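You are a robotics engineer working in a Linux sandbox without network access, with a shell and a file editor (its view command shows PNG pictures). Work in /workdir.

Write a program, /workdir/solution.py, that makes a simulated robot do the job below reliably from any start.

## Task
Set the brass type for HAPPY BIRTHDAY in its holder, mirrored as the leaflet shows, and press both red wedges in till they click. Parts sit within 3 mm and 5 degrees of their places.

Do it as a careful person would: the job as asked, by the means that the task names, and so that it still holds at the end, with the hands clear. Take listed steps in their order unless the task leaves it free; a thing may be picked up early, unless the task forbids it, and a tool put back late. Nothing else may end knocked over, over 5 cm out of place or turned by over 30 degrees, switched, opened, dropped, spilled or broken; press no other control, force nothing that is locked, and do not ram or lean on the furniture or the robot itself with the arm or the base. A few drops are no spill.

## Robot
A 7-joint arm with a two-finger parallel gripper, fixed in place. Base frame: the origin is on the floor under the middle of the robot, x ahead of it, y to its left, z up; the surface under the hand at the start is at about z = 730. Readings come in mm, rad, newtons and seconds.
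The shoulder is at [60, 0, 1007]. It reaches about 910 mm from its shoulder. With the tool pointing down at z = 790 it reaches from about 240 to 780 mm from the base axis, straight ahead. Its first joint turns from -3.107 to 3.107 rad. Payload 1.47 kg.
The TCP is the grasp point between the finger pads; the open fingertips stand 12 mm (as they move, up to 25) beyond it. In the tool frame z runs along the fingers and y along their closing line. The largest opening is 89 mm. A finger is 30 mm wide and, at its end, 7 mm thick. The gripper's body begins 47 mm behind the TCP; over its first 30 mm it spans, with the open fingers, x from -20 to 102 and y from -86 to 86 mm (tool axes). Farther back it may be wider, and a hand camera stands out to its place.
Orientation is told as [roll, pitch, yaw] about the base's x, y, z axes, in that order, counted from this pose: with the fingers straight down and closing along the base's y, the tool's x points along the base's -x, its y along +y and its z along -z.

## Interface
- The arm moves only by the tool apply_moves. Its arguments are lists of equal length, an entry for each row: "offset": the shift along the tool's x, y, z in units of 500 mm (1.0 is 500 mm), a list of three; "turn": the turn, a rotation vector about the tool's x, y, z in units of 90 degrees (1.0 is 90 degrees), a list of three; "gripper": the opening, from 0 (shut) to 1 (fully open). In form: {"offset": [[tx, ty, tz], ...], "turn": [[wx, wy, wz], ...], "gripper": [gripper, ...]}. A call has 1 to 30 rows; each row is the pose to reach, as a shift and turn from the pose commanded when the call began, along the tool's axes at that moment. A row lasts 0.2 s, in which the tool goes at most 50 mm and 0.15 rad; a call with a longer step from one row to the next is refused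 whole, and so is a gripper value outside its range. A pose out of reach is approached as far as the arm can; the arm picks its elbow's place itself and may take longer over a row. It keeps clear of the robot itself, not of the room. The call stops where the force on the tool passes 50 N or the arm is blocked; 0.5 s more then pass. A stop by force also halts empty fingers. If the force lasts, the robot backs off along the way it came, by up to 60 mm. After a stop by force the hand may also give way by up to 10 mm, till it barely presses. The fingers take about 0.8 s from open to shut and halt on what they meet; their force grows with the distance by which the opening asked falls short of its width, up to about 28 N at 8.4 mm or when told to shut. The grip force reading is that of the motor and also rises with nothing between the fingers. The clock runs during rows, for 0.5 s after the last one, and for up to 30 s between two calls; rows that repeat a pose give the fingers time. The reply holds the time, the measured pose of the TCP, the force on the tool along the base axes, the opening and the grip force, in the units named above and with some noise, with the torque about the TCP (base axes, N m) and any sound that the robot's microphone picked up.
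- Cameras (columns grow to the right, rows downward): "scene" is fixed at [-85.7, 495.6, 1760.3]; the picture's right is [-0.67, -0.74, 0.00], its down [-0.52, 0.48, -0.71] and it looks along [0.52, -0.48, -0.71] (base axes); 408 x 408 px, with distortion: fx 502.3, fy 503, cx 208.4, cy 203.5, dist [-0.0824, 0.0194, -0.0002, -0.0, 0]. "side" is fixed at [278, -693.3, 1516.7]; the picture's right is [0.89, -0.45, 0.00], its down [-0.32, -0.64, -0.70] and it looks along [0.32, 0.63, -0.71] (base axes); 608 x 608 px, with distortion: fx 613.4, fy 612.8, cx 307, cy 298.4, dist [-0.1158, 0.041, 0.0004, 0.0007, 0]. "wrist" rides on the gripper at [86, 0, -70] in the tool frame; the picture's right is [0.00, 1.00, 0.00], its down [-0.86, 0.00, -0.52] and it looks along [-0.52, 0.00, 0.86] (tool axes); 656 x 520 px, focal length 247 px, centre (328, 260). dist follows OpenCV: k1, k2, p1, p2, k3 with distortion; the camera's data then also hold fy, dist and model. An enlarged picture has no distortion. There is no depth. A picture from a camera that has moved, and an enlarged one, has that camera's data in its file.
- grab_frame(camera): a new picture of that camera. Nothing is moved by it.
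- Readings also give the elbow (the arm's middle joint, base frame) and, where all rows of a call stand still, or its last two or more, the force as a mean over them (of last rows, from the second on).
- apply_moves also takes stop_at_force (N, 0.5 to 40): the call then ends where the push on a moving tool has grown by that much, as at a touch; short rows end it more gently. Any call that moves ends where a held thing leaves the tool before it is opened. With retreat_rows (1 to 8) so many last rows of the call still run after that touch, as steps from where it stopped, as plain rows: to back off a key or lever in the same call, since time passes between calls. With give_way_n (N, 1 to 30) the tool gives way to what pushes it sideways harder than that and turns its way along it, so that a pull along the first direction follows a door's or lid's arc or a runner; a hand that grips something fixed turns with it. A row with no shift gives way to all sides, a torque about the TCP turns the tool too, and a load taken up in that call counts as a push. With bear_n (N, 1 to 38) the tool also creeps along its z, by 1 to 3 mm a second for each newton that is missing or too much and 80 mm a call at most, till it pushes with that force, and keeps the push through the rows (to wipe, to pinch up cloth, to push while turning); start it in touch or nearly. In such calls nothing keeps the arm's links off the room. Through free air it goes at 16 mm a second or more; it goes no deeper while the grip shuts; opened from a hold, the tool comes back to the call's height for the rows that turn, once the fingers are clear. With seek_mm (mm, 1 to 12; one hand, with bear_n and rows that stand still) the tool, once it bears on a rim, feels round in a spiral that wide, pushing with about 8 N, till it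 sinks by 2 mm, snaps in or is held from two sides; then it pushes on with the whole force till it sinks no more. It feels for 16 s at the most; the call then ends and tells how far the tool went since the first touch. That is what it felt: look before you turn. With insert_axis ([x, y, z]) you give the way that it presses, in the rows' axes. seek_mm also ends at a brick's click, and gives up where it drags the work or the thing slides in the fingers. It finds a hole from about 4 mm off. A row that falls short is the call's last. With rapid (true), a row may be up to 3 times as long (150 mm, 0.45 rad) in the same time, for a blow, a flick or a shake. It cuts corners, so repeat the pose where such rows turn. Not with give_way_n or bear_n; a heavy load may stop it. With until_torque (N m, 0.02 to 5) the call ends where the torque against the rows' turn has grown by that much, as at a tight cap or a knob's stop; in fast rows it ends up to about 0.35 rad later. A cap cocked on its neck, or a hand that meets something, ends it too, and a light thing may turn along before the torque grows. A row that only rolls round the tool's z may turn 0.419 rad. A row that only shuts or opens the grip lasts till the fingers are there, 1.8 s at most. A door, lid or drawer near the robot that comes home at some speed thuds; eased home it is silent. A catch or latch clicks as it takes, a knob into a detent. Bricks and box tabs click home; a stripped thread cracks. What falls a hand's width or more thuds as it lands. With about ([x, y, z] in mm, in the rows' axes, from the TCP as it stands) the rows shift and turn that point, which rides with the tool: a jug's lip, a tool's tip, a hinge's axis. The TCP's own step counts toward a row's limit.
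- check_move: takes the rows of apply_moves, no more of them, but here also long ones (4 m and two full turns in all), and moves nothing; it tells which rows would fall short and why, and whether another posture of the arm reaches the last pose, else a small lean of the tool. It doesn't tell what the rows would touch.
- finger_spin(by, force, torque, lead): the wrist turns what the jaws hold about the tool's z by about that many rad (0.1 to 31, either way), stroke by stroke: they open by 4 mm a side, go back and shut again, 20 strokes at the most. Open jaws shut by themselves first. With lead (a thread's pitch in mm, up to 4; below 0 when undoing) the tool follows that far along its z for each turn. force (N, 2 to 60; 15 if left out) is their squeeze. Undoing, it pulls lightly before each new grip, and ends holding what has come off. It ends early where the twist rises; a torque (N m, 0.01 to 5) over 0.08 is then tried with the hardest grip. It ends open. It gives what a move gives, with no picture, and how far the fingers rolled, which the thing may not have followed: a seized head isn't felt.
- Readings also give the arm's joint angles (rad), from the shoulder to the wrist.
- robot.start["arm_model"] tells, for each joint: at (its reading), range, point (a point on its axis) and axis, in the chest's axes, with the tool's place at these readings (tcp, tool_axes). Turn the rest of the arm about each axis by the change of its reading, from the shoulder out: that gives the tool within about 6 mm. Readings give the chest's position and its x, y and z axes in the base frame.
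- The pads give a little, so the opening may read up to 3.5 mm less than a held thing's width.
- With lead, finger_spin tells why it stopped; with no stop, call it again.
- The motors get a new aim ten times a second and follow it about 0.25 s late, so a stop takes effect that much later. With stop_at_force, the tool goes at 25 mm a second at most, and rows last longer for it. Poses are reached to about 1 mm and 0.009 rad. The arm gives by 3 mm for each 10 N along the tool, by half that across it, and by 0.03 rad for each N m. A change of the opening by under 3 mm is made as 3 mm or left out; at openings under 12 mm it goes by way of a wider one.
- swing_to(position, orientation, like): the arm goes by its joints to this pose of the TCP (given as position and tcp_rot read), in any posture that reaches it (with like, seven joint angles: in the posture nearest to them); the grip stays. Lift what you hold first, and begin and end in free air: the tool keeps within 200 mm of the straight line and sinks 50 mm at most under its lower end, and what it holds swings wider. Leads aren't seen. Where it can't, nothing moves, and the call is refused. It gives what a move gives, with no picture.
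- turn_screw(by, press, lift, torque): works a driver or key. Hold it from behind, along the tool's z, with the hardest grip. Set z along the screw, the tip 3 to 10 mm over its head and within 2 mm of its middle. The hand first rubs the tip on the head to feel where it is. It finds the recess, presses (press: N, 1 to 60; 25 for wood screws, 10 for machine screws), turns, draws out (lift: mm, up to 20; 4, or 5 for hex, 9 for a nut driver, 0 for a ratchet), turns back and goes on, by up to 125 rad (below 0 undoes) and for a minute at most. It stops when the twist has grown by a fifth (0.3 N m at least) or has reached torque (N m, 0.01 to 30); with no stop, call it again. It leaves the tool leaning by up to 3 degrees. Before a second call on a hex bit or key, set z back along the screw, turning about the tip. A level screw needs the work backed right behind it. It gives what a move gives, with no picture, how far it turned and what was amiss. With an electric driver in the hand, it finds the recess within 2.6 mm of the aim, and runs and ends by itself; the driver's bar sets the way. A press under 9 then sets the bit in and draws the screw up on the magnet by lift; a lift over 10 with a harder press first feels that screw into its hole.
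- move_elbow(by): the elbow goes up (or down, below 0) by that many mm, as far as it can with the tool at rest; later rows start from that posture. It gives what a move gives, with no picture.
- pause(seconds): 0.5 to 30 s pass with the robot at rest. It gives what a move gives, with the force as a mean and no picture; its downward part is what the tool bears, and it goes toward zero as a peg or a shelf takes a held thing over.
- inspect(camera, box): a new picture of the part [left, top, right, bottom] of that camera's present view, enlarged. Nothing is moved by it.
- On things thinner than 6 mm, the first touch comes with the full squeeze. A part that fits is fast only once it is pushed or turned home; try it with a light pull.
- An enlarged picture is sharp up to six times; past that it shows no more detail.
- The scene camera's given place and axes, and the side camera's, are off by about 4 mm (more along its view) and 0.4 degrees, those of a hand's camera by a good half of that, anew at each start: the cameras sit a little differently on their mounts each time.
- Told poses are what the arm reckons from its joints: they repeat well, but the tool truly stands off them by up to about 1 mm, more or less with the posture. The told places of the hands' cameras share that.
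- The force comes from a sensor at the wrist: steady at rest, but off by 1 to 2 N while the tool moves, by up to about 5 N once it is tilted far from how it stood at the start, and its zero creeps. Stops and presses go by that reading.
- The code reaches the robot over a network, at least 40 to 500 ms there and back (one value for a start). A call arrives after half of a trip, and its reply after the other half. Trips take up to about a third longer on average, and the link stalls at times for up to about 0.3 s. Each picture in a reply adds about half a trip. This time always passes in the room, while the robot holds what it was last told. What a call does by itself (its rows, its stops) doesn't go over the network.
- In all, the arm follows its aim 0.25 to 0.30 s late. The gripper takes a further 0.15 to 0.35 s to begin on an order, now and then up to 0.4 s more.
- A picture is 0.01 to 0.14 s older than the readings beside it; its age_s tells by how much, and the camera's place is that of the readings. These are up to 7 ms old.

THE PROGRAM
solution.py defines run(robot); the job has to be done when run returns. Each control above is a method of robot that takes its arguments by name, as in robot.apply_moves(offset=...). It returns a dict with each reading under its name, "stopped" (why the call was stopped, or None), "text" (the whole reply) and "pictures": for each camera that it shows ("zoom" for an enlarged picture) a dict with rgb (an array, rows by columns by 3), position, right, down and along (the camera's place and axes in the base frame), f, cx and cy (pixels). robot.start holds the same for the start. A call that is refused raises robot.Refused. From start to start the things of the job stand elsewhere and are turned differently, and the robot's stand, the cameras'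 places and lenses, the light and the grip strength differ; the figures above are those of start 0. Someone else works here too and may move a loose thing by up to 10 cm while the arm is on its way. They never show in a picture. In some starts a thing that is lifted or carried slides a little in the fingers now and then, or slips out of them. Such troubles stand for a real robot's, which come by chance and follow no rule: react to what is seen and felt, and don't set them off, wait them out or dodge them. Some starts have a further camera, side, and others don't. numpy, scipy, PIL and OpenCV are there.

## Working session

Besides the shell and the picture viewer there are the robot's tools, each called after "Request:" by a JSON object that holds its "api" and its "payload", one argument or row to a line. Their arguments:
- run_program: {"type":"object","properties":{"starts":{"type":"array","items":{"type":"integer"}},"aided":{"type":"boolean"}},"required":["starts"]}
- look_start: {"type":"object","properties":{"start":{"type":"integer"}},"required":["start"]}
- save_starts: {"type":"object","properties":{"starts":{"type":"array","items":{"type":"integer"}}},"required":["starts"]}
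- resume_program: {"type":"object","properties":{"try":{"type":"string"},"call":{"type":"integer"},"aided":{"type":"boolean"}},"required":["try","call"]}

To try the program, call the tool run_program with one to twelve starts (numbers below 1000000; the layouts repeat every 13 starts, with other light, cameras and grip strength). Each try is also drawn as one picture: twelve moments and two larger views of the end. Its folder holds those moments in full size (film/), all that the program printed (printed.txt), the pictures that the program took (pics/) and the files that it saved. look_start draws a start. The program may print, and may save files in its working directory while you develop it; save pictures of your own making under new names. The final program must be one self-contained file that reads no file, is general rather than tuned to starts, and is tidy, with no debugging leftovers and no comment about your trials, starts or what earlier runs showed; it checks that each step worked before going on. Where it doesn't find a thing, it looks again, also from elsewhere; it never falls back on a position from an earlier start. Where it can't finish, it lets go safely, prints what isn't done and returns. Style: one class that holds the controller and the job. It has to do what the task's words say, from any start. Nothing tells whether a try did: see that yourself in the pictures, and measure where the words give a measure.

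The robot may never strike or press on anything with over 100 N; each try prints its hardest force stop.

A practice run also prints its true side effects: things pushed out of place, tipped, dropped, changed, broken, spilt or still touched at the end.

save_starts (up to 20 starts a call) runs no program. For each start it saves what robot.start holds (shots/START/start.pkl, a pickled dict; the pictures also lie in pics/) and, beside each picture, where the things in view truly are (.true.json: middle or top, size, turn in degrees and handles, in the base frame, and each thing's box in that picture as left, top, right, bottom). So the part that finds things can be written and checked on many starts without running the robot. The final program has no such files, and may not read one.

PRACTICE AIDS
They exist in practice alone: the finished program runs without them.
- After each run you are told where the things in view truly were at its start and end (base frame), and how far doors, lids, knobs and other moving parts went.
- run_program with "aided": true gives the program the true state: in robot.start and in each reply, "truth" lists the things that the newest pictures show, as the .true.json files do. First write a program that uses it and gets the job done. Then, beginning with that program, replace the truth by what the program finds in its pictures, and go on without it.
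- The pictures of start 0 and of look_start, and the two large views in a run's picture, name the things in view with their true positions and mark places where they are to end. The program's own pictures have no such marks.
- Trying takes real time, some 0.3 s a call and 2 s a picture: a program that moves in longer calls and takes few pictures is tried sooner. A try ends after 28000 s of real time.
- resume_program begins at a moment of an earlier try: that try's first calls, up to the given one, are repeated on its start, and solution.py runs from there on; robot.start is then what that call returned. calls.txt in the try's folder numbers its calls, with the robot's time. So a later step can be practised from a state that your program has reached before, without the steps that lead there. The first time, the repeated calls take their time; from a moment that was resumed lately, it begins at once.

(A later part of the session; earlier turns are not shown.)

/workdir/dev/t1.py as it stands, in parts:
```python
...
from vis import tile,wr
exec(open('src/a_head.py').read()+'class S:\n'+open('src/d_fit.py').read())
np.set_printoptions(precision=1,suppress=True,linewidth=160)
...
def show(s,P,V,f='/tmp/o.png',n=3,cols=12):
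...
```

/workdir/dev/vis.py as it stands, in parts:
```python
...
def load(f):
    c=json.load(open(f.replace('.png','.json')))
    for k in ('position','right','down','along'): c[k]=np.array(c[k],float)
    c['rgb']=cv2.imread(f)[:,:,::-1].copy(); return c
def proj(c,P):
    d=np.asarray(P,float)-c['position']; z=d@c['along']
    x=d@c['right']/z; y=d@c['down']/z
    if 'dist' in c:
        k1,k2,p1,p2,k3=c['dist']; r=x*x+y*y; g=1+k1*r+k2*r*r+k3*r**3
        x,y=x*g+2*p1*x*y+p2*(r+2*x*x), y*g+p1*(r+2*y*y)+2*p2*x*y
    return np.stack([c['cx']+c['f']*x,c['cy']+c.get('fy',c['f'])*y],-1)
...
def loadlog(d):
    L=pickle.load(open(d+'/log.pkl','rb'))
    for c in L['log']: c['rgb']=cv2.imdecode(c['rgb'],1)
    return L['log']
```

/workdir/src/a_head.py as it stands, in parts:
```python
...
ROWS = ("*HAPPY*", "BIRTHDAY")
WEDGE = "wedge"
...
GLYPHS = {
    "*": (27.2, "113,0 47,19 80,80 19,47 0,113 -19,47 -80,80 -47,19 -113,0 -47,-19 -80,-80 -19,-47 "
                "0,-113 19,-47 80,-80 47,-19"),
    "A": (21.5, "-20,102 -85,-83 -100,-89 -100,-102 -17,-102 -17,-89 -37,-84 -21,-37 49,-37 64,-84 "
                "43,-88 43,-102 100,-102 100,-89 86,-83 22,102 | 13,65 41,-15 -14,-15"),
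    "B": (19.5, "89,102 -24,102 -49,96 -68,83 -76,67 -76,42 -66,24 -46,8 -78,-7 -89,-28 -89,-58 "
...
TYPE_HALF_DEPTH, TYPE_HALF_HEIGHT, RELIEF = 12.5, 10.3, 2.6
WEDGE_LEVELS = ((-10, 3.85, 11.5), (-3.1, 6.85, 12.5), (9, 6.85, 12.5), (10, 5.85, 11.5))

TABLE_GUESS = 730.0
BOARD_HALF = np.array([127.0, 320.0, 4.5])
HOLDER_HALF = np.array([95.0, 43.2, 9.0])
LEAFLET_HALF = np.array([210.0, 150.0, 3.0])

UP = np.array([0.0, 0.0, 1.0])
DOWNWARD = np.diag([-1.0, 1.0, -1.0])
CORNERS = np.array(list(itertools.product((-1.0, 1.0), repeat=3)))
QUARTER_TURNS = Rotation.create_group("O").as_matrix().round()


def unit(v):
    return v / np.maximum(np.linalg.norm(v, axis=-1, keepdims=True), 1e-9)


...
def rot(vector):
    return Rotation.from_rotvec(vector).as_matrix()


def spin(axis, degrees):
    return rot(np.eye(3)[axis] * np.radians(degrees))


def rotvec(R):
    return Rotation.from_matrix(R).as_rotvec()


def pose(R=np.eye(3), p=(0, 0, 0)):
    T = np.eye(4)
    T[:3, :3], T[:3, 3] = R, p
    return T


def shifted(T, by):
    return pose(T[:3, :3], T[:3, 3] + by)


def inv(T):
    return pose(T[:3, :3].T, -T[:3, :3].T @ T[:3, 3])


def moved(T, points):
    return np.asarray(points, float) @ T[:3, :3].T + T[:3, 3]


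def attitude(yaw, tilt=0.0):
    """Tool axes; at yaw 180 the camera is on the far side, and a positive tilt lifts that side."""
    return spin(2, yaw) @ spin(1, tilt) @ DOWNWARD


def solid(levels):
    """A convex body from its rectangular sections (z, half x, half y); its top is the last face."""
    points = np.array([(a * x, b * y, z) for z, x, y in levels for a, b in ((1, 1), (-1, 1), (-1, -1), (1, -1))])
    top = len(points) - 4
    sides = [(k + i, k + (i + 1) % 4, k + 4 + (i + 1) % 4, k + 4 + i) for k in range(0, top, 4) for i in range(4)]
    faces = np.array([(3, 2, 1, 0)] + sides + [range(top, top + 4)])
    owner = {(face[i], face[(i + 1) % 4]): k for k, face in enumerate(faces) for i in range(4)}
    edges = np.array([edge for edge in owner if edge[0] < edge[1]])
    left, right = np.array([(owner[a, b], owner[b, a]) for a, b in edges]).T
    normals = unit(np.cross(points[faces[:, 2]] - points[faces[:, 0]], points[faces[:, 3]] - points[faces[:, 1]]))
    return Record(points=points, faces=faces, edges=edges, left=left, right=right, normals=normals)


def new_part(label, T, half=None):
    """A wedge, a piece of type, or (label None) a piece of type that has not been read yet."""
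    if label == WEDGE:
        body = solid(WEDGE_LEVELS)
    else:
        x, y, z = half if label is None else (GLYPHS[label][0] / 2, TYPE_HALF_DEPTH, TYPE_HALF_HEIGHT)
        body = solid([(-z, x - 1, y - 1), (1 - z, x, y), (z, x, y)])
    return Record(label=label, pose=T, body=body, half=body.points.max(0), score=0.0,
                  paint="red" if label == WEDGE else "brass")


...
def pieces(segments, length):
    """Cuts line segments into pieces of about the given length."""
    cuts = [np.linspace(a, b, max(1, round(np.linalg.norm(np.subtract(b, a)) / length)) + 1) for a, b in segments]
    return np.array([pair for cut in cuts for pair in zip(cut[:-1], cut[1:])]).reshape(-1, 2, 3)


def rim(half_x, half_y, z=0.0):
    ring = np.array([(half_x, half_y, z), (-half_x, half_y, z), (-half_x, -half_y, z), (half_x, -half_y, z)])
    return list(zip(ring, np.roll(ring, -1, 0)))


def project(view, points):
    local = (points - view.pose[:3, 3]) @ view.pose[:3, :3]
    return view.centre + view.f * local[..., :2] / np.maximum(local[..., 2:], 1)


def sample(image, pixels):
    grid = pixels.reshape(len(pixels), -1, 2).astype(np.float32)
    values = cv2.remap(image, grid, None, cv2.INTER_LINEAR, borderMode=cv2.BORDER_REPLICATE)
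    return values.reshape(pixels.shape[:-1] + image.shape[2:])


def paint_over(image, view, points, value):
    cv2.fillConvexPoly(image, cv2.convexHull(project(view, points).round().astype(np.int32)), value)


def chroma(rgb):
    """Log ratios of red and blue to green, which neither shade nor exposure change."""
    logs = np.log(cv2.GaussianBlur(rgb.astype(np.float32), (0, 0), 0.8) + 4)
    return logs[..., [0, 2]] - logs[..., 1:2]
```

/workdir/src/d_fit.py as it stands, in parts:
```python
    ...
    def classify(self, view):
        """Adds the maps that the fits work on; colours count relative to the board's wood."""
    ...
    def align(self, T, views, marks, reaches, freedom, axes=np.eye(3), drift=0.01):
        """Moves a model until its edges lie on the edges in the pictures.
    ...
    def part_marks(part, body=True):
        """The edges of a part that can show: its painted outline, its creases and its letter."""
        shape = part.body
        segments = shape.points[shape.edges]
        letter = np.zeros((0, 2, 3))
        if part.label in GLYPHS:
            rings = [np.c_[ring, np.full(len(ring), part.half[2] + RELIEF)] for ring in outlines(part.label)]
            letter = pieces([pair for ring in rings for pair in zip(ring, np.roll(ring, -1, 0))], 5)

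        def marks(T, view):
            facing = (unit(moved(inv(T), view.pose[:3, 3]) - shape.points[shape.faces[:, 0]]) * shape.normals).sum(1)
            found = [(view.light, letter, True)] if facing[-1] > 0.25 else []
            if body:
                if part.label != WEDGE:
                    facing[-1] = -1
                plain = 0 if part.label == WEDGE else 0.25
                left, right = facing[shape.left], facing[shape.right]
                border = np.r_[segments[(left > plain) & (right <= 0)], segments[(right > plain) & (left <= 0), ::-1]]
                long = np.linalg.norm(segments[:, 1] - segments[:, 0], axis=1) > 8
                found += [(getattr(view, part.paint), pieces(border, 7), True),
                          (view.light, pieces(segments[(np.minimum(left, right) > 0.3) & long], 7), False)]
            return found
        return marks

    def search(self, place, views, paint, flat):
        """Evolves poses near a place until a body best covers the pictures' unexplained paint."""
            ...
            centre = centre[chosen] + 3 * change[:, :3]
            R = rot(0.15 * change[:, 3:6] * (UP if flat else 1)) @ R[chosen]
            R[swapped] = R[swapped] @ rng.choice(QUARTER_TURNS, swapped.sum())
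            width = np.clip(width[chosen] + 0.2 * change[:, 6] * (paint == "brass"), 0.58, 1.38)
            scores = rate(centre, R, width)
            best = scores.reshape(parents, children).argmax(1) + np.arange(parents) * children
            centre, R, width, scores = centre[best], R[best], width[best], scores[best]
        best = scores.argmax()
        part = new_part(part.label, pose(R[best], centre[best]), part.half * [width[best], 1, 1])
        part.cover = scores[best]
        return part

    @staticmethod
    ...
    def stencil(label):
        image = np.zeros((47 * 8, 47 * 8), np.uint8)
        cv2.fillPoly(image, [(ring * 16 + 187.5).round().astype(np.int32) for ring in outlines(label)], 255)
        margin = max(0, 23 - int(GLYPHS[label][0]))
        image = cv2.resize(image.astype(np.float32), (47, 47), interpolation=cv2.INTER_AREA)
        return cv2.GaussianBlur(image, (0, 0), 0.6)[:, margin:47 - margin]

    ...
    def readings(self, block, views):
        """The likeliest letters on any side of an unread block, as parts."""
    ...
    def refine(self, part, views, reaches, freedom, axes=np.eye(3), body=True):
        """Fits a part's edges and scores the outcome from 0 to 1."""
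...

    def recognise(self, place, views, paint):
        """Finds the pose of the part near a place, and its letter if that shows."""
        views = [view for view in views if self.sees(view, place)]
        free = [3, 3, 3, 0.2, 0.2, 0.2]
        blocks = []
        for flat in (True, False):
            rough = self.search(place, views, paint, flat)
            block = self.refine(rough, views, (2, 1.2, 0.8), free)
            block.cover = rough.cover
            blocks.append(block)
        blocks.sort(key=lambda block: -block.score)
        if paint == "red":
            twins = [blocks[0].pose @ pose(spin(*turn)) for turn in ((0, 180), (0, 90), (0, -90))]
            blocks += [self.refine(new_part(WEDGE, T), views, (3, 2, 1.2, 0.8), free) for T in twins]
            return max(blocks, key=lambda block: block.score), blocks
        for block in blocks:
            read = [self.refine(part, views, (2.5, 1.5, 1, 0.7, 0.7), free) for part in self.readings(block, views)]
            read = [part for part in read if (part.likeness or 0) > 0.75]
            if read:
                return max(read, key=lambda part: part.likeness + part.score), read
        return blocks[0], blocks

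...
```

View /tmp/o.png

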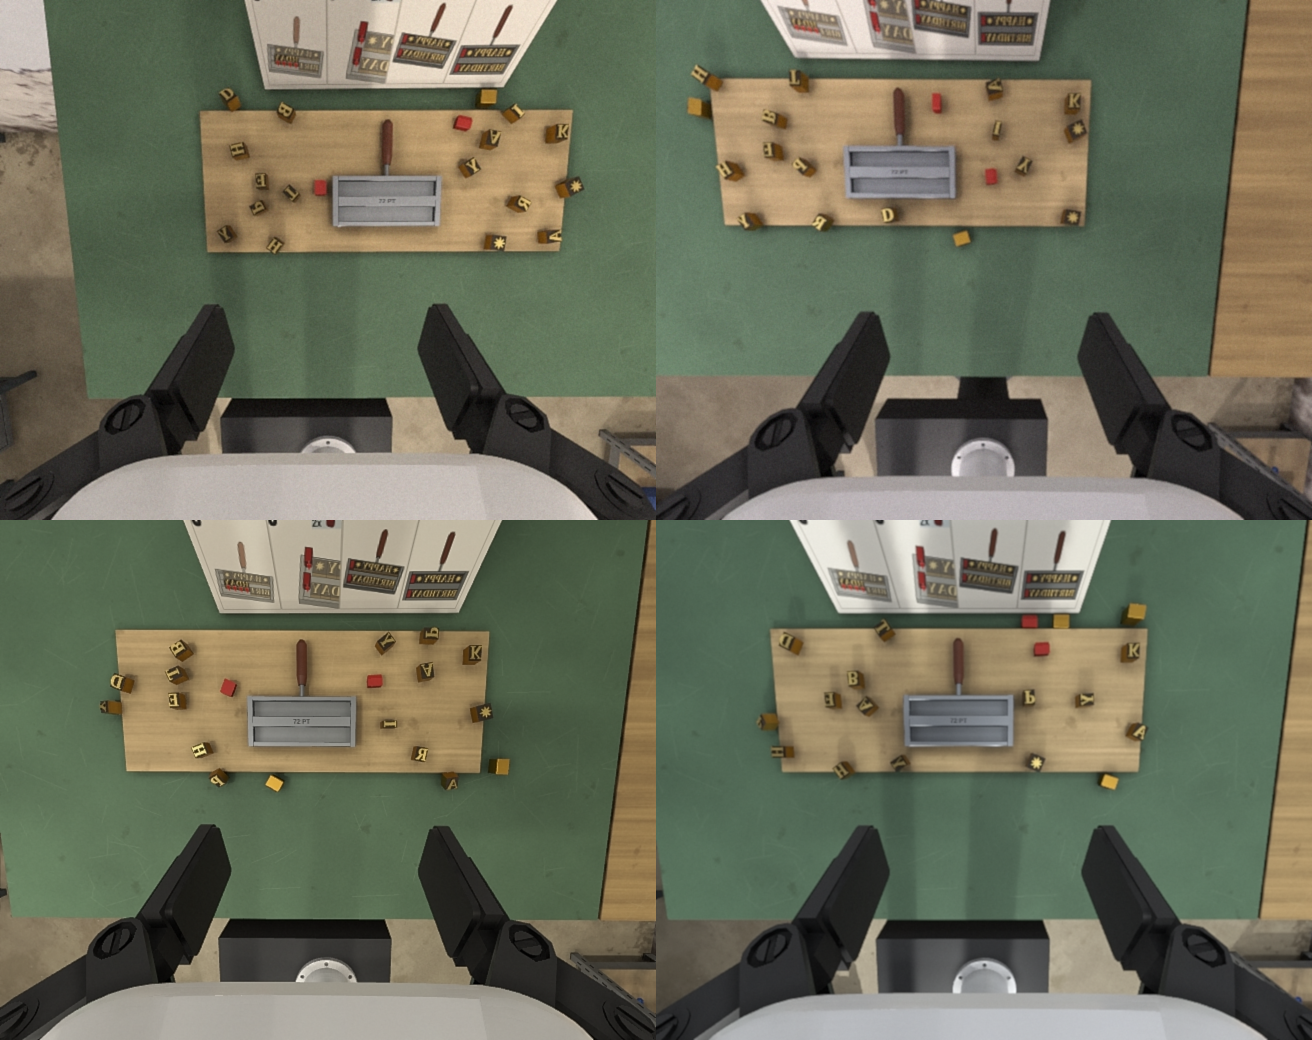

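View /tmp/o2.png

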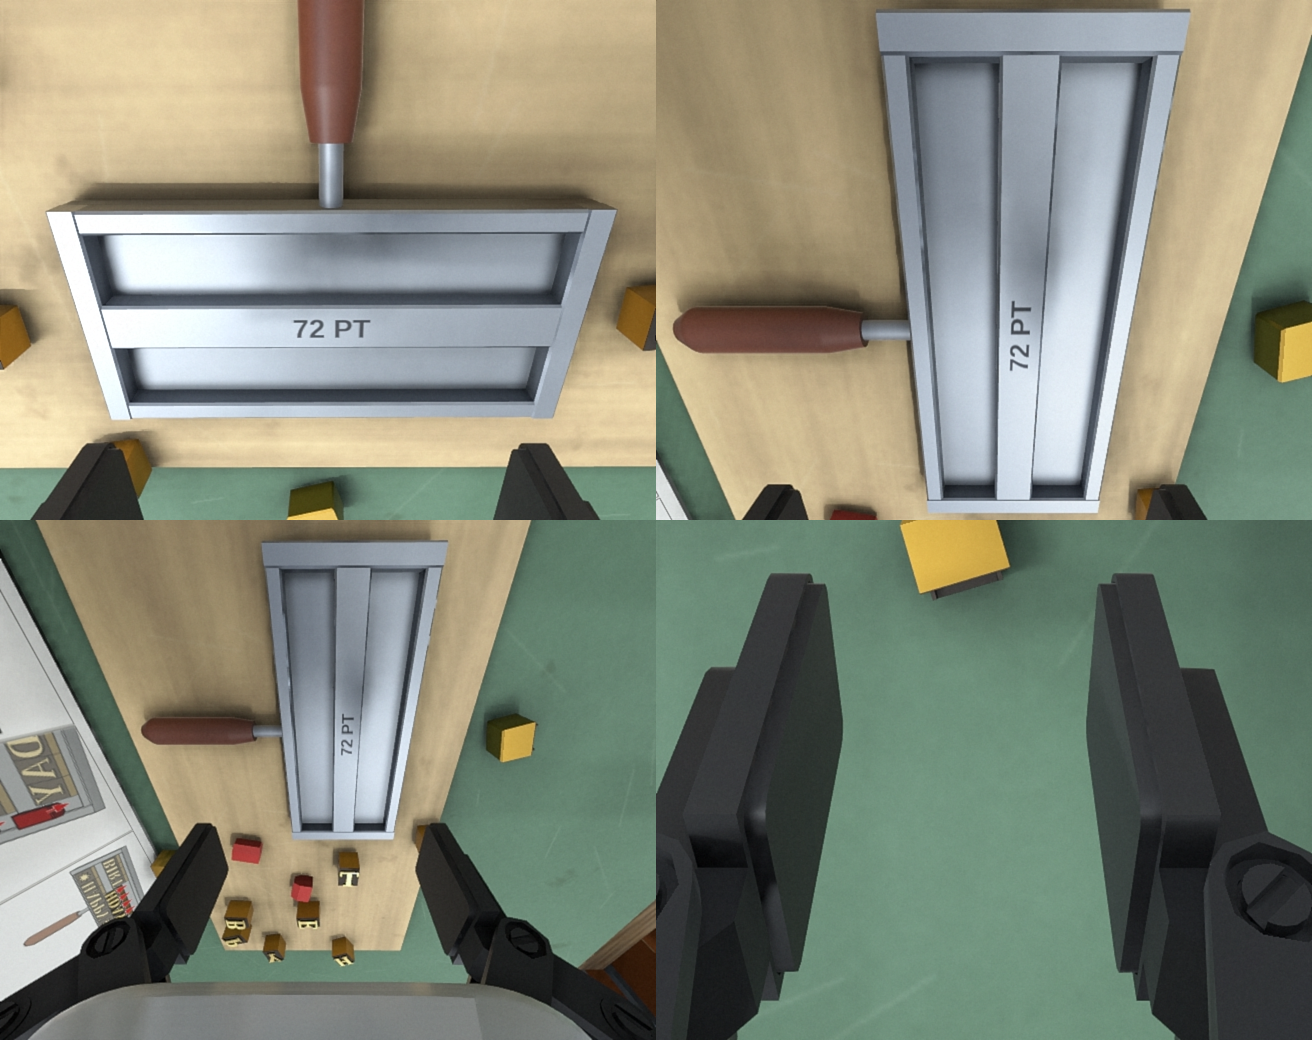

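```bash
cd /workdir; cat > /tmp/v.py <<'E'
import sys; sys.path.insert(0,'dev')
from vis import *
exec(open('src/a_head.py').read())
np.set_printoptions(precision=2,suppress=True,linewidth=160)
for k in range(13):
    L=loadlog(f'data/{k}'); c=[c for c in L if c['tag']=='over'][0]
    h=pickle.load(open(f'data/m{k}.pkl','rb'))['x'][6:9]
    ch=chroma(c['rgb']); li=c['rgb'].mean(2).astype(np.float32)
    def at(P,im=ch): return np.median(sample(im,proj(c,np.array([P],float))-.5)[0],0)
    mat=[[h[0]-200,h[1]+y,730] for y in range(-200,200,10)]; wood=[[h[0]-70,h[1]+y,739] for y in range(-280,280,10)]
    leaf=[[h[0]+196,h[1]+y,745] for y in range(-180,180,10)]; hold=[[h[0],h[1]+y,757] for y in range(-80,80,10)]; han=[[h[0]+x,h[1],760] for x in range(80,130,5)]
    m=at(mat); print(k,'mat',m,'wood',at(wood)-m,'leaf',at(leaf)-m,'hold',at(hold)-m,'handle',at(han)-m,np.array([at(a,li) for a in (mat,wood,leaf,hold)]).round())
print(pickle.load(open('data/0/log.pkl','rb'))['arm'])
s=pickle.load(open('shots/0/start.pkl','rb')); print(s.keys()); print({k:v for k,v in s['pictures']['wrist'].items() if k!='rgb'})
E
python /tmp/v.py
```

```text
0 mat [-0.17 -0.24] wood [ 0.35 -0.09] leaf [0.23 0.14] hold [0.19 0.23] handle [ 0.65 -0.04] [ 95. 145. 182. 154.]
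1 mat [-0.17 -0.23] wood [ 0.35 -0.1 ] leaf [0.23 0.14] hold [0.18 0.22] handle [0.63 0.  ] [ 96. 137. 182. 151.]
2 mat [-0.18 -0.19] wood [ 0.35 -0.09] leaf [0.24 0.14] hold [0.19 0.23] handle [0.63 0.01] [100. 139. 173. 146.]
3 mat [-0.21 -0.14] wood [ 0.36 -0.11] leaf [0.23 0.13] hold [0.19 0.23] handle [0.63 0.01] [ 81. 120. 149. 120.]
4 mat [-0.23 -0.2 ] wood [ 0.36 -0.1 ] leaf [0.24 0.14] hold [0.19 0.23] handle [ 0.67 -0.03] [ 88. 131. 129. 128.]
5 mat [-0.22 -0.18] wood [ 0.35 -0.08] leaf [0.24 0.14] hold [0.19 0.23] handle [ 0.65 -0.02] [100. 148. 176. 146.]
6 mat [-0.25 -0.15] wood [ 0.35 -0.08] leaf [0.24 0.13] hold [0.19 0.22] handle [ 0.65 -0.  ] [119. 176. 202. 179.]
7 mat [-0.19 -0.26] wood [ 0.35 -0.09] leaf [0.24 0.15] hold [0.19 0.23] handle [0.66 0.  ] [ 92. 139. 163. 134.]
8 mat [-0.23 -0.15] wood [ 0.36 -0.09] leaf [0.25 0.13] hold [0.19 0.22] handle [0.66 0.  ] [110. 151. 168. 161.]
9 mat [-0.19 -0.22] wood [ 0.35 -0.09] leaf [0.24 0.14] hold [0.19 0.23] handle [ 0.66 -0.  ] [101. 142. 175. 145.]
10 mat [-0.2  -0.22] wood [ 0.35 -0.1 ] leaf [0.24 0.13] hold [0.18 0.22] handle [ 0.65 -0.01] [ 97. 141. 169. 146.]
11 mat [-0.2  -0.23] wood [ 0.35 -0.09] leaf [0.24 0.14] hold [0.19 0.23] handle [0.64 0.01] [104. 159. 194. 156.]
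12 mat [-0.23 -0.18] wood [ 0.36 -0.1 ] leaf [0.25 0.14] hold [0.19 0.23] handle [0.63 0.02] [ 91. 137. 154. 123.]
{'at': [-0.96447, -0.01676, -0.02897, 1.9073, -0.00017, 1.2514, 2.14763], 'range': [[-3.05433, 3.05433], [-2.02458, 2.05949], [-3.05433, 3.05433], [-0.05236, 3.15905], [-3.05433, 3.05433], [-1.65806, 3.10669], [-3.05433, 3.05433]], 'point': [[60.0, 0.0, 0.0], [60.0, 0.0, 0.0], [57.2, 4.0, 293.0], [85.8, -39.9, 293.8], [276.6, -332.8, 259.8], [276.6, -332.8, 259.8], [318.1, -396.4, 162.7]], 'axis': [[0.0, 0.0, 1.0], [0.8218, 0.5698, 0.0], [-0.0096, 0.0138, 0.9999], [0.8379, 0.5458, 0.0005], [0.5182, -0.7954, -0.3143], [0.8379, 0.5458, 0.0004], [0.0001, 0.0005, -1.0]], 'slides': [False, False, False, False, False, False, False], 'tcp': [318.1, -396.4, 12.9], 'tool_axes': [[-1.0, -0.0005, -0.0001], [-0.0005, 1.0, 0.0005], [0.0001, 0.0005, -1.0]]}
dict_keys(['stopped', 'text', 'time', 'position', 'tcp_rot', 'wrist_force', 'ft_torque', 'width', 'grasp_force', 'joint angles', 'elbow', 'chest position', 'chest axes', 'pictures', 'arm_model'])
{'position': array([ 233.1, -397.4, 1090.3]), 'right': array([-0.,  1.,  0.]), 'down': array([ 0.86, -0.  ,  0.52]), 'along': array([ 0.52,  0.  , -0.86]), 'f': 246.8, 'cx': 328.0, 'cy': 260.0, 'age_s': 0.038}
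```

```bash
cd /workdir; python - <<'E'
s=open('src/a_head.py').read()
s=s.replace('''TABLE_GUESS = 730.0
BOARD_HALF = np.array([127.0, 320.0, 4.5])
HOLDER_HALF = np.array([95.0, 43.2, 9.0])
LEAFLET_HALF = np.array([210.0, 150.0, 3.0])
''','''TABLE_GUESS = 730.0
BOARD_HALF = np.array([320.0, 127.0, 4.5])
HOLDER_HALF = np.array([95.0, 43.2, 9.0])
CHANNEL_HALF, CHANNEL_DEPTH, ROW_OFFSET = (85.0, 13.15), 12.0, 22.15
LEAFLET_HALF_WIDTH, LEAFLET_HEIGHT, LEAFLET_LEAN = 210.0, 300.0, 28.0
WOOD_MINUS_MAT = np.array([0.35, -0.09], np.float32)

FULL_OPENING = 89.0
HOVER = 55.0
''')
s=s.replace('''QUARTER_TURNS = Rotation.create_group("O").as_matrix().round()
''','''QUARTER_TURNS = Rotation.create_group("O").as_matrix().round()
BENCH_GRID = np.stack(np.meshgrid(np.arange(100.0, 1000, 4), np.arange(-800.0, 800, 4), 0.0, indexing="ij"), -1)[:, :, 0]
''')
s=s.replace('''def solid(levels):''','''def difference(A, B):
    """The distance and the angle in degrees between two poses."""
    return np.linalg.norm(A[:3, 3] - B[:3, 3]), np.degrees(np.linalg.norm(rotvec(A[:3, :3].T @ B[:3, :3])))


def turn_between(a, b):
    axis = np.cross(a, b)
    return rot(unit(axis) * np.arctan2(np.linalg.norm(axis), a @ b))


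def box(low, high):
    """A box as the matrix that maps CORNERS to its corners."""
    return pose(np.diag(np.abs(np.subtract(high, low)) / 2), np.add(high, low) / 2)


def gaps(movers, obstacles, shifts=np.zeros((1, 3))):
    """The least distance between two sets of boxes for each shift of the first, by separating axes."""
    a, b = np.broadcast_arrays(movers[:, None, :3, :3].swapaxes(2, 3), obstacles[None, :, :3, :3].swapaxes(2, 3))
    edges = np.concatenate([a, b], 2).reshape(-1, 6, 3)
    across = np.cross(edges[:, :3, None], edges[:, None, 3:]).reshape(-1, 9, 3) + 1e-6
    axes = unit(np.concatenate([edges, across], 1))
    extent = np.abs(axes @ edges.swapaxes(1, 2)).sum(2)
    apart = axes @ (movers[:, None, :3, 3] - obstacles[None, :, :3, 3]).reshape(-1, 3, 1)
    nominal = (np.abs(apart[..., 0]) - extent).max(1)
    near = nominal <= max(nominal.min(), np.linalg.norm(shifts, axis=1).max() + 20)
    return (np.abs(apart[near] + axes[near] @ shifts.T) - extent[near, :, None]).max(1).min(0)


def fingertip(opening):
    """How far the fingers reach beyond the TCP."""
    return np.sqrt(55 ** 2 - (opening / 2 - 9.035) ** 2) - 30.04


def fingers(narrow, wide):
    """The space that the fingers sweep between two openings, as boxes in the tool frame."""
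    tip, inner, outer = fingertip(narrow), narrow / 2, wide / 2
    links = ((11, 7, -25, tip), (16, 7, -25, tip - 4), (8, 14, -25, tip - 8.5), (14, 50, -70, -25))
    return np.array([box((-x, side * inner, back), (x, side * (outer + thickness), front))
                     for x, thickness, back, front in links for side in (1, -1)])


def hand(narrow, wide):
    """The fingers, the gripper's body, the camera with its bracket, and the wrist."""
    camera = pose(spin(1, -31), (91, 0, -82.7)) @ box((-13, -15, -13), (13, 15, 13))
    rest = [box((-37, -52, -150), (37, 52, -47)), box((0, -15, -105), (85, 15, -78)),
            box((-57, -25, -120), (-34, 25, -82)), box((-48, -48, -290), (48, 48, -150))]
    return np.concatenate([fingers(narrow, wide), [camera], rest])


def solid(levels):''')
s=s.replace('''    return Record(label=label, pose=T, body=body, half=body.points.max(0), score=0.0,
                  paint="red" if label == WEDGE else "brass")
''','''    half = body.points.max(0)
    return Record(label=label, pose=T, body=body, half=half, hull=box(-half, half + UP * RELIEF * (label in GLYPHS)),
                  paint="red" if label == WEDGE else "brass", score=0.0, likeness=None,
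                  flat=False, staged=False, studied=False)
''')
s=s.replace('''def project(view, points):''','''def silhouette(shape, eye, face_shows=True, least=0.0):
    """The edges that bound a body as seen from a point, and how squarely each face is seen."""
    facing = (unit(eye - shape.points[shape.faces[:, 0]]) * shape.normals).sum(1)
    facing[-1] = facing[-1] if face_shows else -1
    segments, left, right = shape.points[shape.edges], facing[shape.left], facing[shape.right]
    return np.r_[segments[(left > least) & (right <= 0)], segments[(right > least) & (left <= 0), ::-1]], facing


def project(view, points):''')
s=s.replace('''def paint_over(image, view, points, value):
    cv2.fillConvexPoly(image, cv2.convexHull(project(view, points).round().astype(np.int32)), value)
''','''def blank(image, view, boxes, margin=1.5):
    """Zeroes the part of a picture that boxes cover."""
    for B in boxes:
        corners = moved(B, CORNERS * (1 + margin / np.linalg.norm(B[:3, :3], axis=0)))
        if moved(inv(view.pose), corners)[:, 2].max() > 20:
            pixels = project(view, corners).clip(-30000, 30000).round().astype(np.int32)
            cv2.fillConvexPoly(image, cv2.convexHull(pixels), 0)
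    return image
''')
open('src/a_head.py','w').write(s)

s=open('src/d_fit.py').read()
a=s.index('        def marks(T, view):\n            facing'); b=s.index('        return marks')
s=s[:a]+'''        def marks(T, view):
            eye = moved(inv(T), view.pose[:3, 3])
            found = [(view.light, letter, True)] if unit(eye - part.half * UP)[2] > 0.25 else []
            if body:
                border, facing = silhouette(shape, eye, part.label == WEDGE, 0 if part.label == WEDGE else 0.25)
                creases = (np.minimum(facing[shape.left], facing[shape.right]) > 0.3) & long
                found += [(getattr(view, part.paint), pieces(border, 7), True),
                          (view.light, pieces(segments[creases], 7), False)]
            return found
'''+s[b:]
s=s.replace('''        segments = shape.points[shape.edges]
        letter =''','''        segments = shape.points[shape.edges]
        long = np.linalg.norm(segments[:, 1] - segments[:, 0], axis=1) > 8
        letter =''')
a=s.index('    def recognise(')
s=s[:a]+'''    def best_twin(self, part, views, freedom):
        """Tries the turns under which a part looks nearly the same."""
        turns = {WEDGE: ((0, 180), (0, 90), (0, -90)), "H": ((2, 180),), "*": ((2, 45), (2, 90), (2, -45))}
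        twins = [self.refine(new_part(part.label, part.pose @ pose(spin(*turn))), views, (2.5, 1.5, 1, 0.7), freedom)
                 for turn in turns.get(part.label, ())]
        return max([part] + twins, key=lambda twin: twin.score + (twin.likeness or 0))

    def recognise(self, place, views, paint):
        """Finds the pose of the part near a place, and its letter if that shows."""
        views = [view for view in views if self.sees(view, place)]
        free = [3, 3, 3, 0.2, 0.2, 0.2]
        blocks = [self.refine(self.search(place, views, paint, flat), views, (2, 1.2, 0.8), free) for flat in (True, False)]
        blocks.sort(key=lambda block: -block.score)
        part = blocks[0]
        for block in blocks if paint == "brass" else ():
            read = [self.refine(guess, views, (2.5, 1.5, 1, 0.7, 0.7), free) for guess in self.readings(block, views)]
            read = [guess for guess in read if (guess.likeness or 0) > 0.8 and guess.score > 0.45]
            if read:
                part = max(read, key=lambda guess: guess.likeness + guess.score)
                break
        return self.settle(self.best_twin(part, views, free))

    def settle(self, part):
        """Levels a part that plainly rests on one of its sides."""
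        axis = np.abs(part.pose[2, :3]).argmax()
        up = part.pose[:3, axis] * np.sign(part.pose[2, axis])
        floors = self.holder[2, 3] - np.array([0, CHANNEL_DEPTH, 2 * HOLDER_HALF[2], 2 * HOLDER_HALF[2] + 2 * BOARD_HALF[2]])
        drop = min(floors + part.half[axis] - part.pose[2, 3], key=abs)
        part.flat = up[2] > np.cos(np.radians(6)) and abs(drop) < 2.5
        if part.flat:
            part.pose = pose(turn_between(up, UP) @ part.pose[:3, :3], part.pose[:3, 3] + UP * drop)
        return part

    @staticmethod
    def sees(view, point):
        return sample(view.clear, project(view, point + CORNERS * 5)[None]).mean() > 0.7

    def level(self, points, inset=0.0):
        """The height of the mat, the board or the holder's floor under points."""
        height = self.board[2, 3] - BOARD_HALF[2]
        for T, half, step in ((self.board, BOARD_HALF, 2 * BOARD_HALF[2]),
                              (self.holder, HOLDER_HALF, 2 * HOLDER_HALF[2] - CHANNEL_DEPTH)):
            height = height + step * (np.abs((points - T[:3, 3]) @ T[:3, :2]) < half[:2] - inset).all(-1)
        return height

'''
s=s.replace("        part.cover = scores[best]\n        return part\n","        return part\n").replace("        part = new_part(part.label, pose(R[best], centre[best]), part.half * [width[best], 1, 1])\n        return part\n","        return new_part(part.label, pose(R[best], centre[best]), part.half * [width[best], 1, 1])\n")
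open('src/d_fit.py','w').write(s)
E
cat > src/b_arm.py <<'E'
class Typesetter:
    """The controller and the job. A step that fails raises RuntimeError and is tried afresh."""

    def __init__(self, robot):
        self.robot, self.reading = robot, robot.start
        self.aim, self.opening = self.measured(), FULL_OPENING
        self.arm = {name: np.array(value) for name, value in robot.start["arm_model"].items()}
        self.chest = pose(np.array(robot.start["chest axes"]).T, robot.start["chest position"])
        self.shoulder = moved(self.chest, self.arm["point"][0])
        self.correction = np.eye(4)
        self.lens = self.view_of(robot.start["pictures"]["wrist"])
        self.mount = inv(self.aim) @ self.lens.pose
        self.rng = np.random.default_rng(0)
        self.stencils = {label: self.stencil(label) for label in GLYPHS}
        self.wood = self.board = self.holder = self.leaflet = None
        self.bench = self.spots = None
        self.parts, self.held, self.grip = [], None, None
        self.slots = self.lay_out()

    # ---------------------------------------------------------------- the arm

    def measured(self):
        return pose(Rotation.from_euler("xyz", self.reading["tcp_rot"]).as_matrix() @ DOWNWARD, self.reading["position"])

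    def forward(self, q):
        """The tool's pose, and the joints' places and axes, at given joint angles."""
        T, points, axes = self.chest, [], []
        turns = rot(self.arm["axis"] * (q - self.arm["at"])[:, None])
        for R, point, axis in zip(turns, self.arm["point"], self.arm["axis"]):
            points.append(moved(T, point))
            axes.append(T[:3, :3] @ axis)
            T = T @ pose(R, point - R @ point)
        return T @ pose(self.arm["tool_axes"].T, self.arm["tcp"]), np.array(points), np.array(axes)

    def bearing(self, p):
        return np.arctan2(p[1] - self.shoulder[1], p[0] - self.shoulder[0])

    def rest_attitude(self, p, z):
        """The tool's axes with the last joint at about the middle of its range."""
        return turn_between(-UP, z) @ attitude(180 + np.degrees(self.bearing(p)))

    def twist(self, T):
        R = self.rest_attitude(T[:3, 3], T[:3, 2]).T @ T[:3, :3]
        return np.arctan2(R[1, 0], R[0, 0])

    def posture(self, T):
        """Joint angles that reach a pose with the elbow up and the wrist in the clear, or None."""
        q = np.array([self.bearing(T[:3, 3]), 0.5, 0, 1.7, 0, 0.9, self.twist(T)])
        low, high = self.arm["range"].T + [[0.1], [-0.1]]
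        low[3], weight = 0.5, np.array([1, 1, 0.3, 1, 1, 1, 1])
        for _ in range(30):
            tool, points, axes = self.forward(q)
            error = np.r_[(T[:3, 3] - tool[:3, 3]) / 300, rotvec(T[:3, :3] @ tool[:3, :3].T)]
            if np.abs(error).max() < 2e-3:
                return q if points[5, 2] > TABLE_GUESS + 120 and np.hypot(*points[5, :2]) > 270 else None
            J = np.r_[np.cross(axes, tool[:3, 3] - points).T / 300, axes.T] * weight
            step = weight * (J.T @ np.linalg.solve(J @ J.T + 1e-3 * np.eye(6), error))
            q = np.clip(q + step / max(1, np.abs(step).max() / 0.4), low, high)
        return None

    def reaches(self, *poses):
        return all(self.posture(T) is not None for T in poses)

    def line(self, A, B, step=40.0):
        """Poses along the straight way from A to B that never wind the wrist past its stop."""
        a, b = self.twist(A), self.twist(B)
        lean = np.arccos(np.clip(A[:3, 2] @ B[:3, 2], -1, 1))
        angle = np.hypot(abs(b - a - self.bearing(B[:3, 3]) + self.bearing(A[:3, 3])), lean) + 0.3 * lean
        count = int(np.ceil(max(difference(A, B)[0] / step, angle * 340 / step, 1)))
        path = []
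        for s in np.arange(1, count + 1) / count:
            p, z = (1 - s) * A[:3, 3] + s * B[:3, 3], unit((1 - s) * A[:3, 2] + s * B[:3, 2])
            path.append(pose(self.rest_attitude(p, z) @ rot(UP * ((1 - s) * a + s * b)), p))
        return path

    def follow(self, path, opening=None, **options):
        """Runs through poses, one a row; tells whether the last one was reached."""
        self.opening = self.opening if opening is None else opening
        for first in range(0, len(path), 30):
            rows = [inv(self.aim) @ T for T in path[first:first + 30]]
            self.reading = self.robot.apply_moves(offset=[(T[:3, 3] / 500).tolist() for T in rows],
                                                  turn=[(rotvec(T[:3, :3]) / (np.pi / 2)).tolist() for T in rows],
                                                  gripper=[float(min(self.opening / FULL_OPENING, 1))] * len(rows),
                                                  **options)
            self.aim = self.aim @ rows[-1]
            distance, angle = difference(self.aim, self.measured())
            if self.reading["stopped"] or distance > 4 or angle > 2.5:
                self.aim = self.measured()
                return False
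        return True

    def move(self, path, opening=None):
        if not self.follow(path + path[-1:], opening):
            raise RuntimeError(f"the arm stopped on its way ({self.reading['stopped']})")

    def feel(self, goal, force=8.0):
        """Goes straight to a pose, slowly at the end, unless it meets something; tells how far it fell short."""
        way = difference(self.aim, goal)[0]
        near = shifted(goal, (self.aim - goal)[:3, 3] * min(1, 6 / max(way, 1)))
        self.follow(self.line(self.aim, near, 20)[:None if way > 6 else 0] + self.line(near, goal, 2) + [goal], stop_at_force=force)
        return difference(self.measured(), goal)[0]

    def set_opening(self, opening):
        self.follow([self.aim] * 2, opening)

    def swing(self, T):
        orientation = Rotation.from_matrix(T[:3, :3] @ DOWNWARD).as_euler("xyz")
        self.reading = self.robot.swing_to(position=T[:3, 3].tolist(), orientation=orientation.tolist(),
                                           like=self.posture(T).tolist())
        self.aim = T

    def travel(self, goal, opening=None):
        """Goes to a pose by the shortest way that keeps the hand and its load clear of everything."""
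        if self.held is None:
            movers = hand(*sorted((self.reading["width"], self.opening if opening is None else opening)))
        else:
            movers = np.r_[hand(self.reading["width"], self.reading["width"]), [inv(self.grip) @ self.held.hull]]
        obstacles = self.obstacles(self.held)

        def room(T):
            return gaps(T @ movers, obstacles)[0]

        def aside(T, up, inward):
            return shifted(T, up * UP - inward * unit((T[:3, 3] - self.shoulder) * (1, 1, 0)))

        needed = min(room(self.aim), room(goal), 15) - 1
        detours = ((0, 0), (15, 0), (50, 0), (30, 70), (120, 120))
        for first, last in sorted(itertools.product(detours, repeat=2), key=np.sum):
            stops = [self.aim] + [aside(T, *by) for T, by in ((self.aim, first), (goal, last)) if any(by)] + [goal]
            legs = list(zip(stops, stops[1:]))
            if all(room(T) > needed for leg in legs for T in self.line(*leg, 14)):
                path = [T for leg in legs for T in self.line(*leg) + [leg[1]]]
                if self.reaches(*path[::3]):
                    return self.move(path[:-1], opening)
        raise RuntimeError("no clear way")

E
cat > src/c_eye.py <<'E'
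    # ---------------------------------------------------------------- the hand camera

    def view_of(self, shot):
        axes = Rotation.from_matrix(np.c_[shot["right"], shot["down"], shot["along"]]).as_matrix()
        return Record(rgb=shot["rgb"], pose=pose(axes, shot["position"]) @ self.correction, f=shot["f"],
                      centre=np.array([shot["cx"], shot["cy"]]) - 0.5)

    def picture(self, window=None):
        if window is None:
            return self.view_of(self.robot.grab_frame(camera="wrist")["pictures"]["wrist"])
        return self.view_of(self.robot.inspect(camera="wrist", box=[int(v) for v in window])["pictures"]["zoom"])

    def mask(self, view):
        """Marks the part of a picture that the hand does not hide."""
        view.clear = np.pad(np.ones(np.subtract(view.rgb.shape[:2], 2), np.float32), 1)
        view.clear[max(0, int(view.centre[1] + 0.68 * view.f)):] = 0
        blank(view.clear, view, view.pose @ inv(self.mount) @ fingers(self.reading["width"], self.reading["width"]), 0.5)
        return view

    def close_up(self, points):
        """An enlarged picture that holds the given points."""
        pixels = project(Record(pose=self.measured() @ self.mount, f=self.lens.f, centre=self.lens.centre), points)
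        size = np.array(self.lens.rgb.shape[1::-1])
        low, high = pixels.min(0).clip(0, size - 40), pixels.max(0).clip(40, size)
        return self.mask(self.picture(np.r_[low, high]))

    def mosaic(self, zoom=2.9):
        """The camera's view, enlarged, and sharp wherever it shows brass or red on the bench."""
        plain = self.classify(self.mask(self.picture()))
        paint = np.maximum(plain.brass, plain.red) * self.on_bench(plain)
        rgb = cv2.resize(plain.rgb[:430], None, fx=zoom, fy=zoom)
        view = Record(rgb=rgb, pose=plain.pose, f=plain.f * zoom, centre=(plain.centre + 0.5) * zoom - 0.5)
        for left, top in itertools.product((0, 215, 430), (0, 160, 260)):
            if paint[top + 70 * (top > 160):top + 170, left:left + 226].sum() > 25:
                tile = self.picture((left, top, left + 226, top + 170))
                scale = view.f / tile.f
                warp = np.c_[np.eye(2) * scale, view.centre - scale * tile.centre]
                sharp = cv2.warpAffine(tile.rgb, warp, rgb.shape[1::-1])
                inside = cv2.warpAffine(np.full(tile.rgb.shape[:2], 255, np.uint8), warp, rgb.shape[1::-1]) == 255
                gain = np.median(rgb[inside][::50] / (sharp[inside][::50] + 0.5), 0)
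                rgb[inside] = np.clip(sharp[inside] * gain, 0, 255)
        return self.classify(self.mask(view))

    def eye_at(self, eye, R):
        return pose(R, eye - R @ self.mount[:3, 3])

    def calibrate(self):
        """Finds how the camera sits on its mount from the outlines of the open fingers."""
        tip = fingertip(FULL_OPENING)
        edges = np.array([((14.94, 52.15, 2), (14.94, 52.15, 8)), ((9, 45.05, tip), (-9, 45.05, tip)),
                          ((-16.04, 45.05, 6), (-16.04, 45.05, -22))])
        edges = pieces(np.r_[edges, edges[:, ::-1] * (1, -1, 1)], 4)
        for aside in (0, 120, -120):
            self.travel(pose(self.board[:3, :3] @ attitude(270, 35), moved(self.board, (aside, -190, 145))), FULL_OPENING)
            views = [self.classify(self.picture((left, 285, left + 170, 420))) for left in (100, 386)]
            for view in views:
                view.clear = np.pad(np.ones(np.subtract(view.light.shape, 2), np.float32), 1)
            tool = views[0].pose @ inv(self.mount)
            fit = self.align(tool, views, lambda T, view: [(view.light, edges, True)], (6, 4, 2, 1, 0.5, 0.5),
                             (4, 4, 4, 0.004, 0.004, 0.004))
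            if fit.match > 0.7:
                self.correction = inv(self.mount) @ inv(fit.pose) @ views[0].pose
                self.mount = self.mount @ self.correction
                return
        raise RuntimeError("the camera does not show the fingers where they belong")

E
cat > src/e_scene.py <<'E'
    # ---------------------------------------------------------------- the scene

    @staticmethod
    def from_above(view, image, height):
        return sample(image * view.clear, project(view, BENCH_GRID + UP * height))

    @staticmethod
    def patches(mask, least):
        """The outlines, in base x and y, of the patches of a map that are wider than some cells."""
        mask = cv2.morphologyEx(mask.astype(np.uint8), cv2.MORPH_OPEN, np.ones((least, least)))
        contours = cv2.findContours(mask, cv2.RETR_EXTERNAL, cv2.CHAIN_APPROX_SIMPLE)[0]
        return [BENCH_GRID[contour[:, 0, 1], contour[:, 0, 0], :2].astype(np.float32) for contour in contours]

    def rectangle(self, mask, half, height):
        """The pose of a map's patch of a given size, with its y away from the robot, or None."""
        for outline in self.patches(mask, 5):
            corners = cv2.boxPoints(cv2.minAreaRect(outline))
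            short, long = sorted(np.diff(corners[:3], axis=0), key=np.linalg.norm)
            if np.allclose(np.linalg.norm([long, short], axis=1) / 2, half[:2], rtol=0.1, atol=6):
                y = unit(np.r_[short, 0.0]) * np.sign(short @ corners.mean(0))
                return pose(np.c_[np.cross(y, UP), y, UP], np.r_[corners.mean(0), height])
        return None

    def read_bench(self):
        """Finds the mat, the board, the holder and the leaflet in a picture from high above."""
        view = self.mask(self.picture())
        colours = chroma(view.rgb)
        green = (colours.max(2) < -0.07) & (view.clear > 0)
        if green.mean() < 0.05:
            return False
        self.wood = np.median(colours[green], 0) + WOOD_MINUS_MAT
        self.classify(view)
        table = TABLE_GUESS if self.board is None else self.board[2, 3] - BOARD_HALF[2]
        top, rim_height = table + 2 * BOARD_HALF[2], table + 2 * BOARD_HALF[2] + 2 * HOLDER_HALF[2]
        wooden = (np.abs(colours - self.wood).max(2) < 0.09).astype(np.float32)
        board = self.rectangle(self.from_above(view, wooden, top) > 0.5, BOARD_HALF, top - BOARD_HALF[2])
        if board is None:
            return False
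        outside = (np.abs(moved(inv(board), BENCH_GRID)[..., :2]) - BOARD_HALF[:2]).max(2)
        holder = self.rectangle((self.from_above(view, view.grey, rim_height) > 0.6) & (outside < 0), HOLDER_HALF, rim_height)
        if holder is None:
            return False
        sides = [holder, holder @ pose(spin(2, 180))]
        handle = np.linspace((0, 75, 0), (0, 130, 0), 20)
        self.board = board
        self.holder = max(sides, key=lambda T: sample(colours[..., 0].copy(), project(view, moved(T, handle))[None]).mean())
        white = (np.abs(colours - self.wood - (-0.11, 0.23)).max(2) < 0.08).astype(np.float32)
        self.leaflet = self.find_leaflet((self.from_above(view, white, table) > 0.5) & (outside > 0) & (outside < 150), table)
        self.fit_bench([view], (10, 6, 3, 2), 0)
        mat = self.from_above(view, 1 - view.warm, table) > 0.6
        self.bench = np.zeros(mat.shape, np.uint8)
        cv2.fillConvexPoly(self.bench, cv2.convexHull(cv2.findNonZero(
            cv2.morphologyEx(mat.astype(np.uint8), cv2.MORPH_OPEN, np.ones((9, 9))))), 1)
        hidden = self.from_above(view, view.clear, table) < 0.5
        self.bench = (cv2.erode(self.bench | hidden, np.ones((11, 11))) > 0) & (outside < 260)
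        reach = np.linalg.norm((BENCH_GRID - self.shoulder)[..., :2], axis=2)
        free = self.bench & (outside > 70) & (reach > 330) & (reach < 520)
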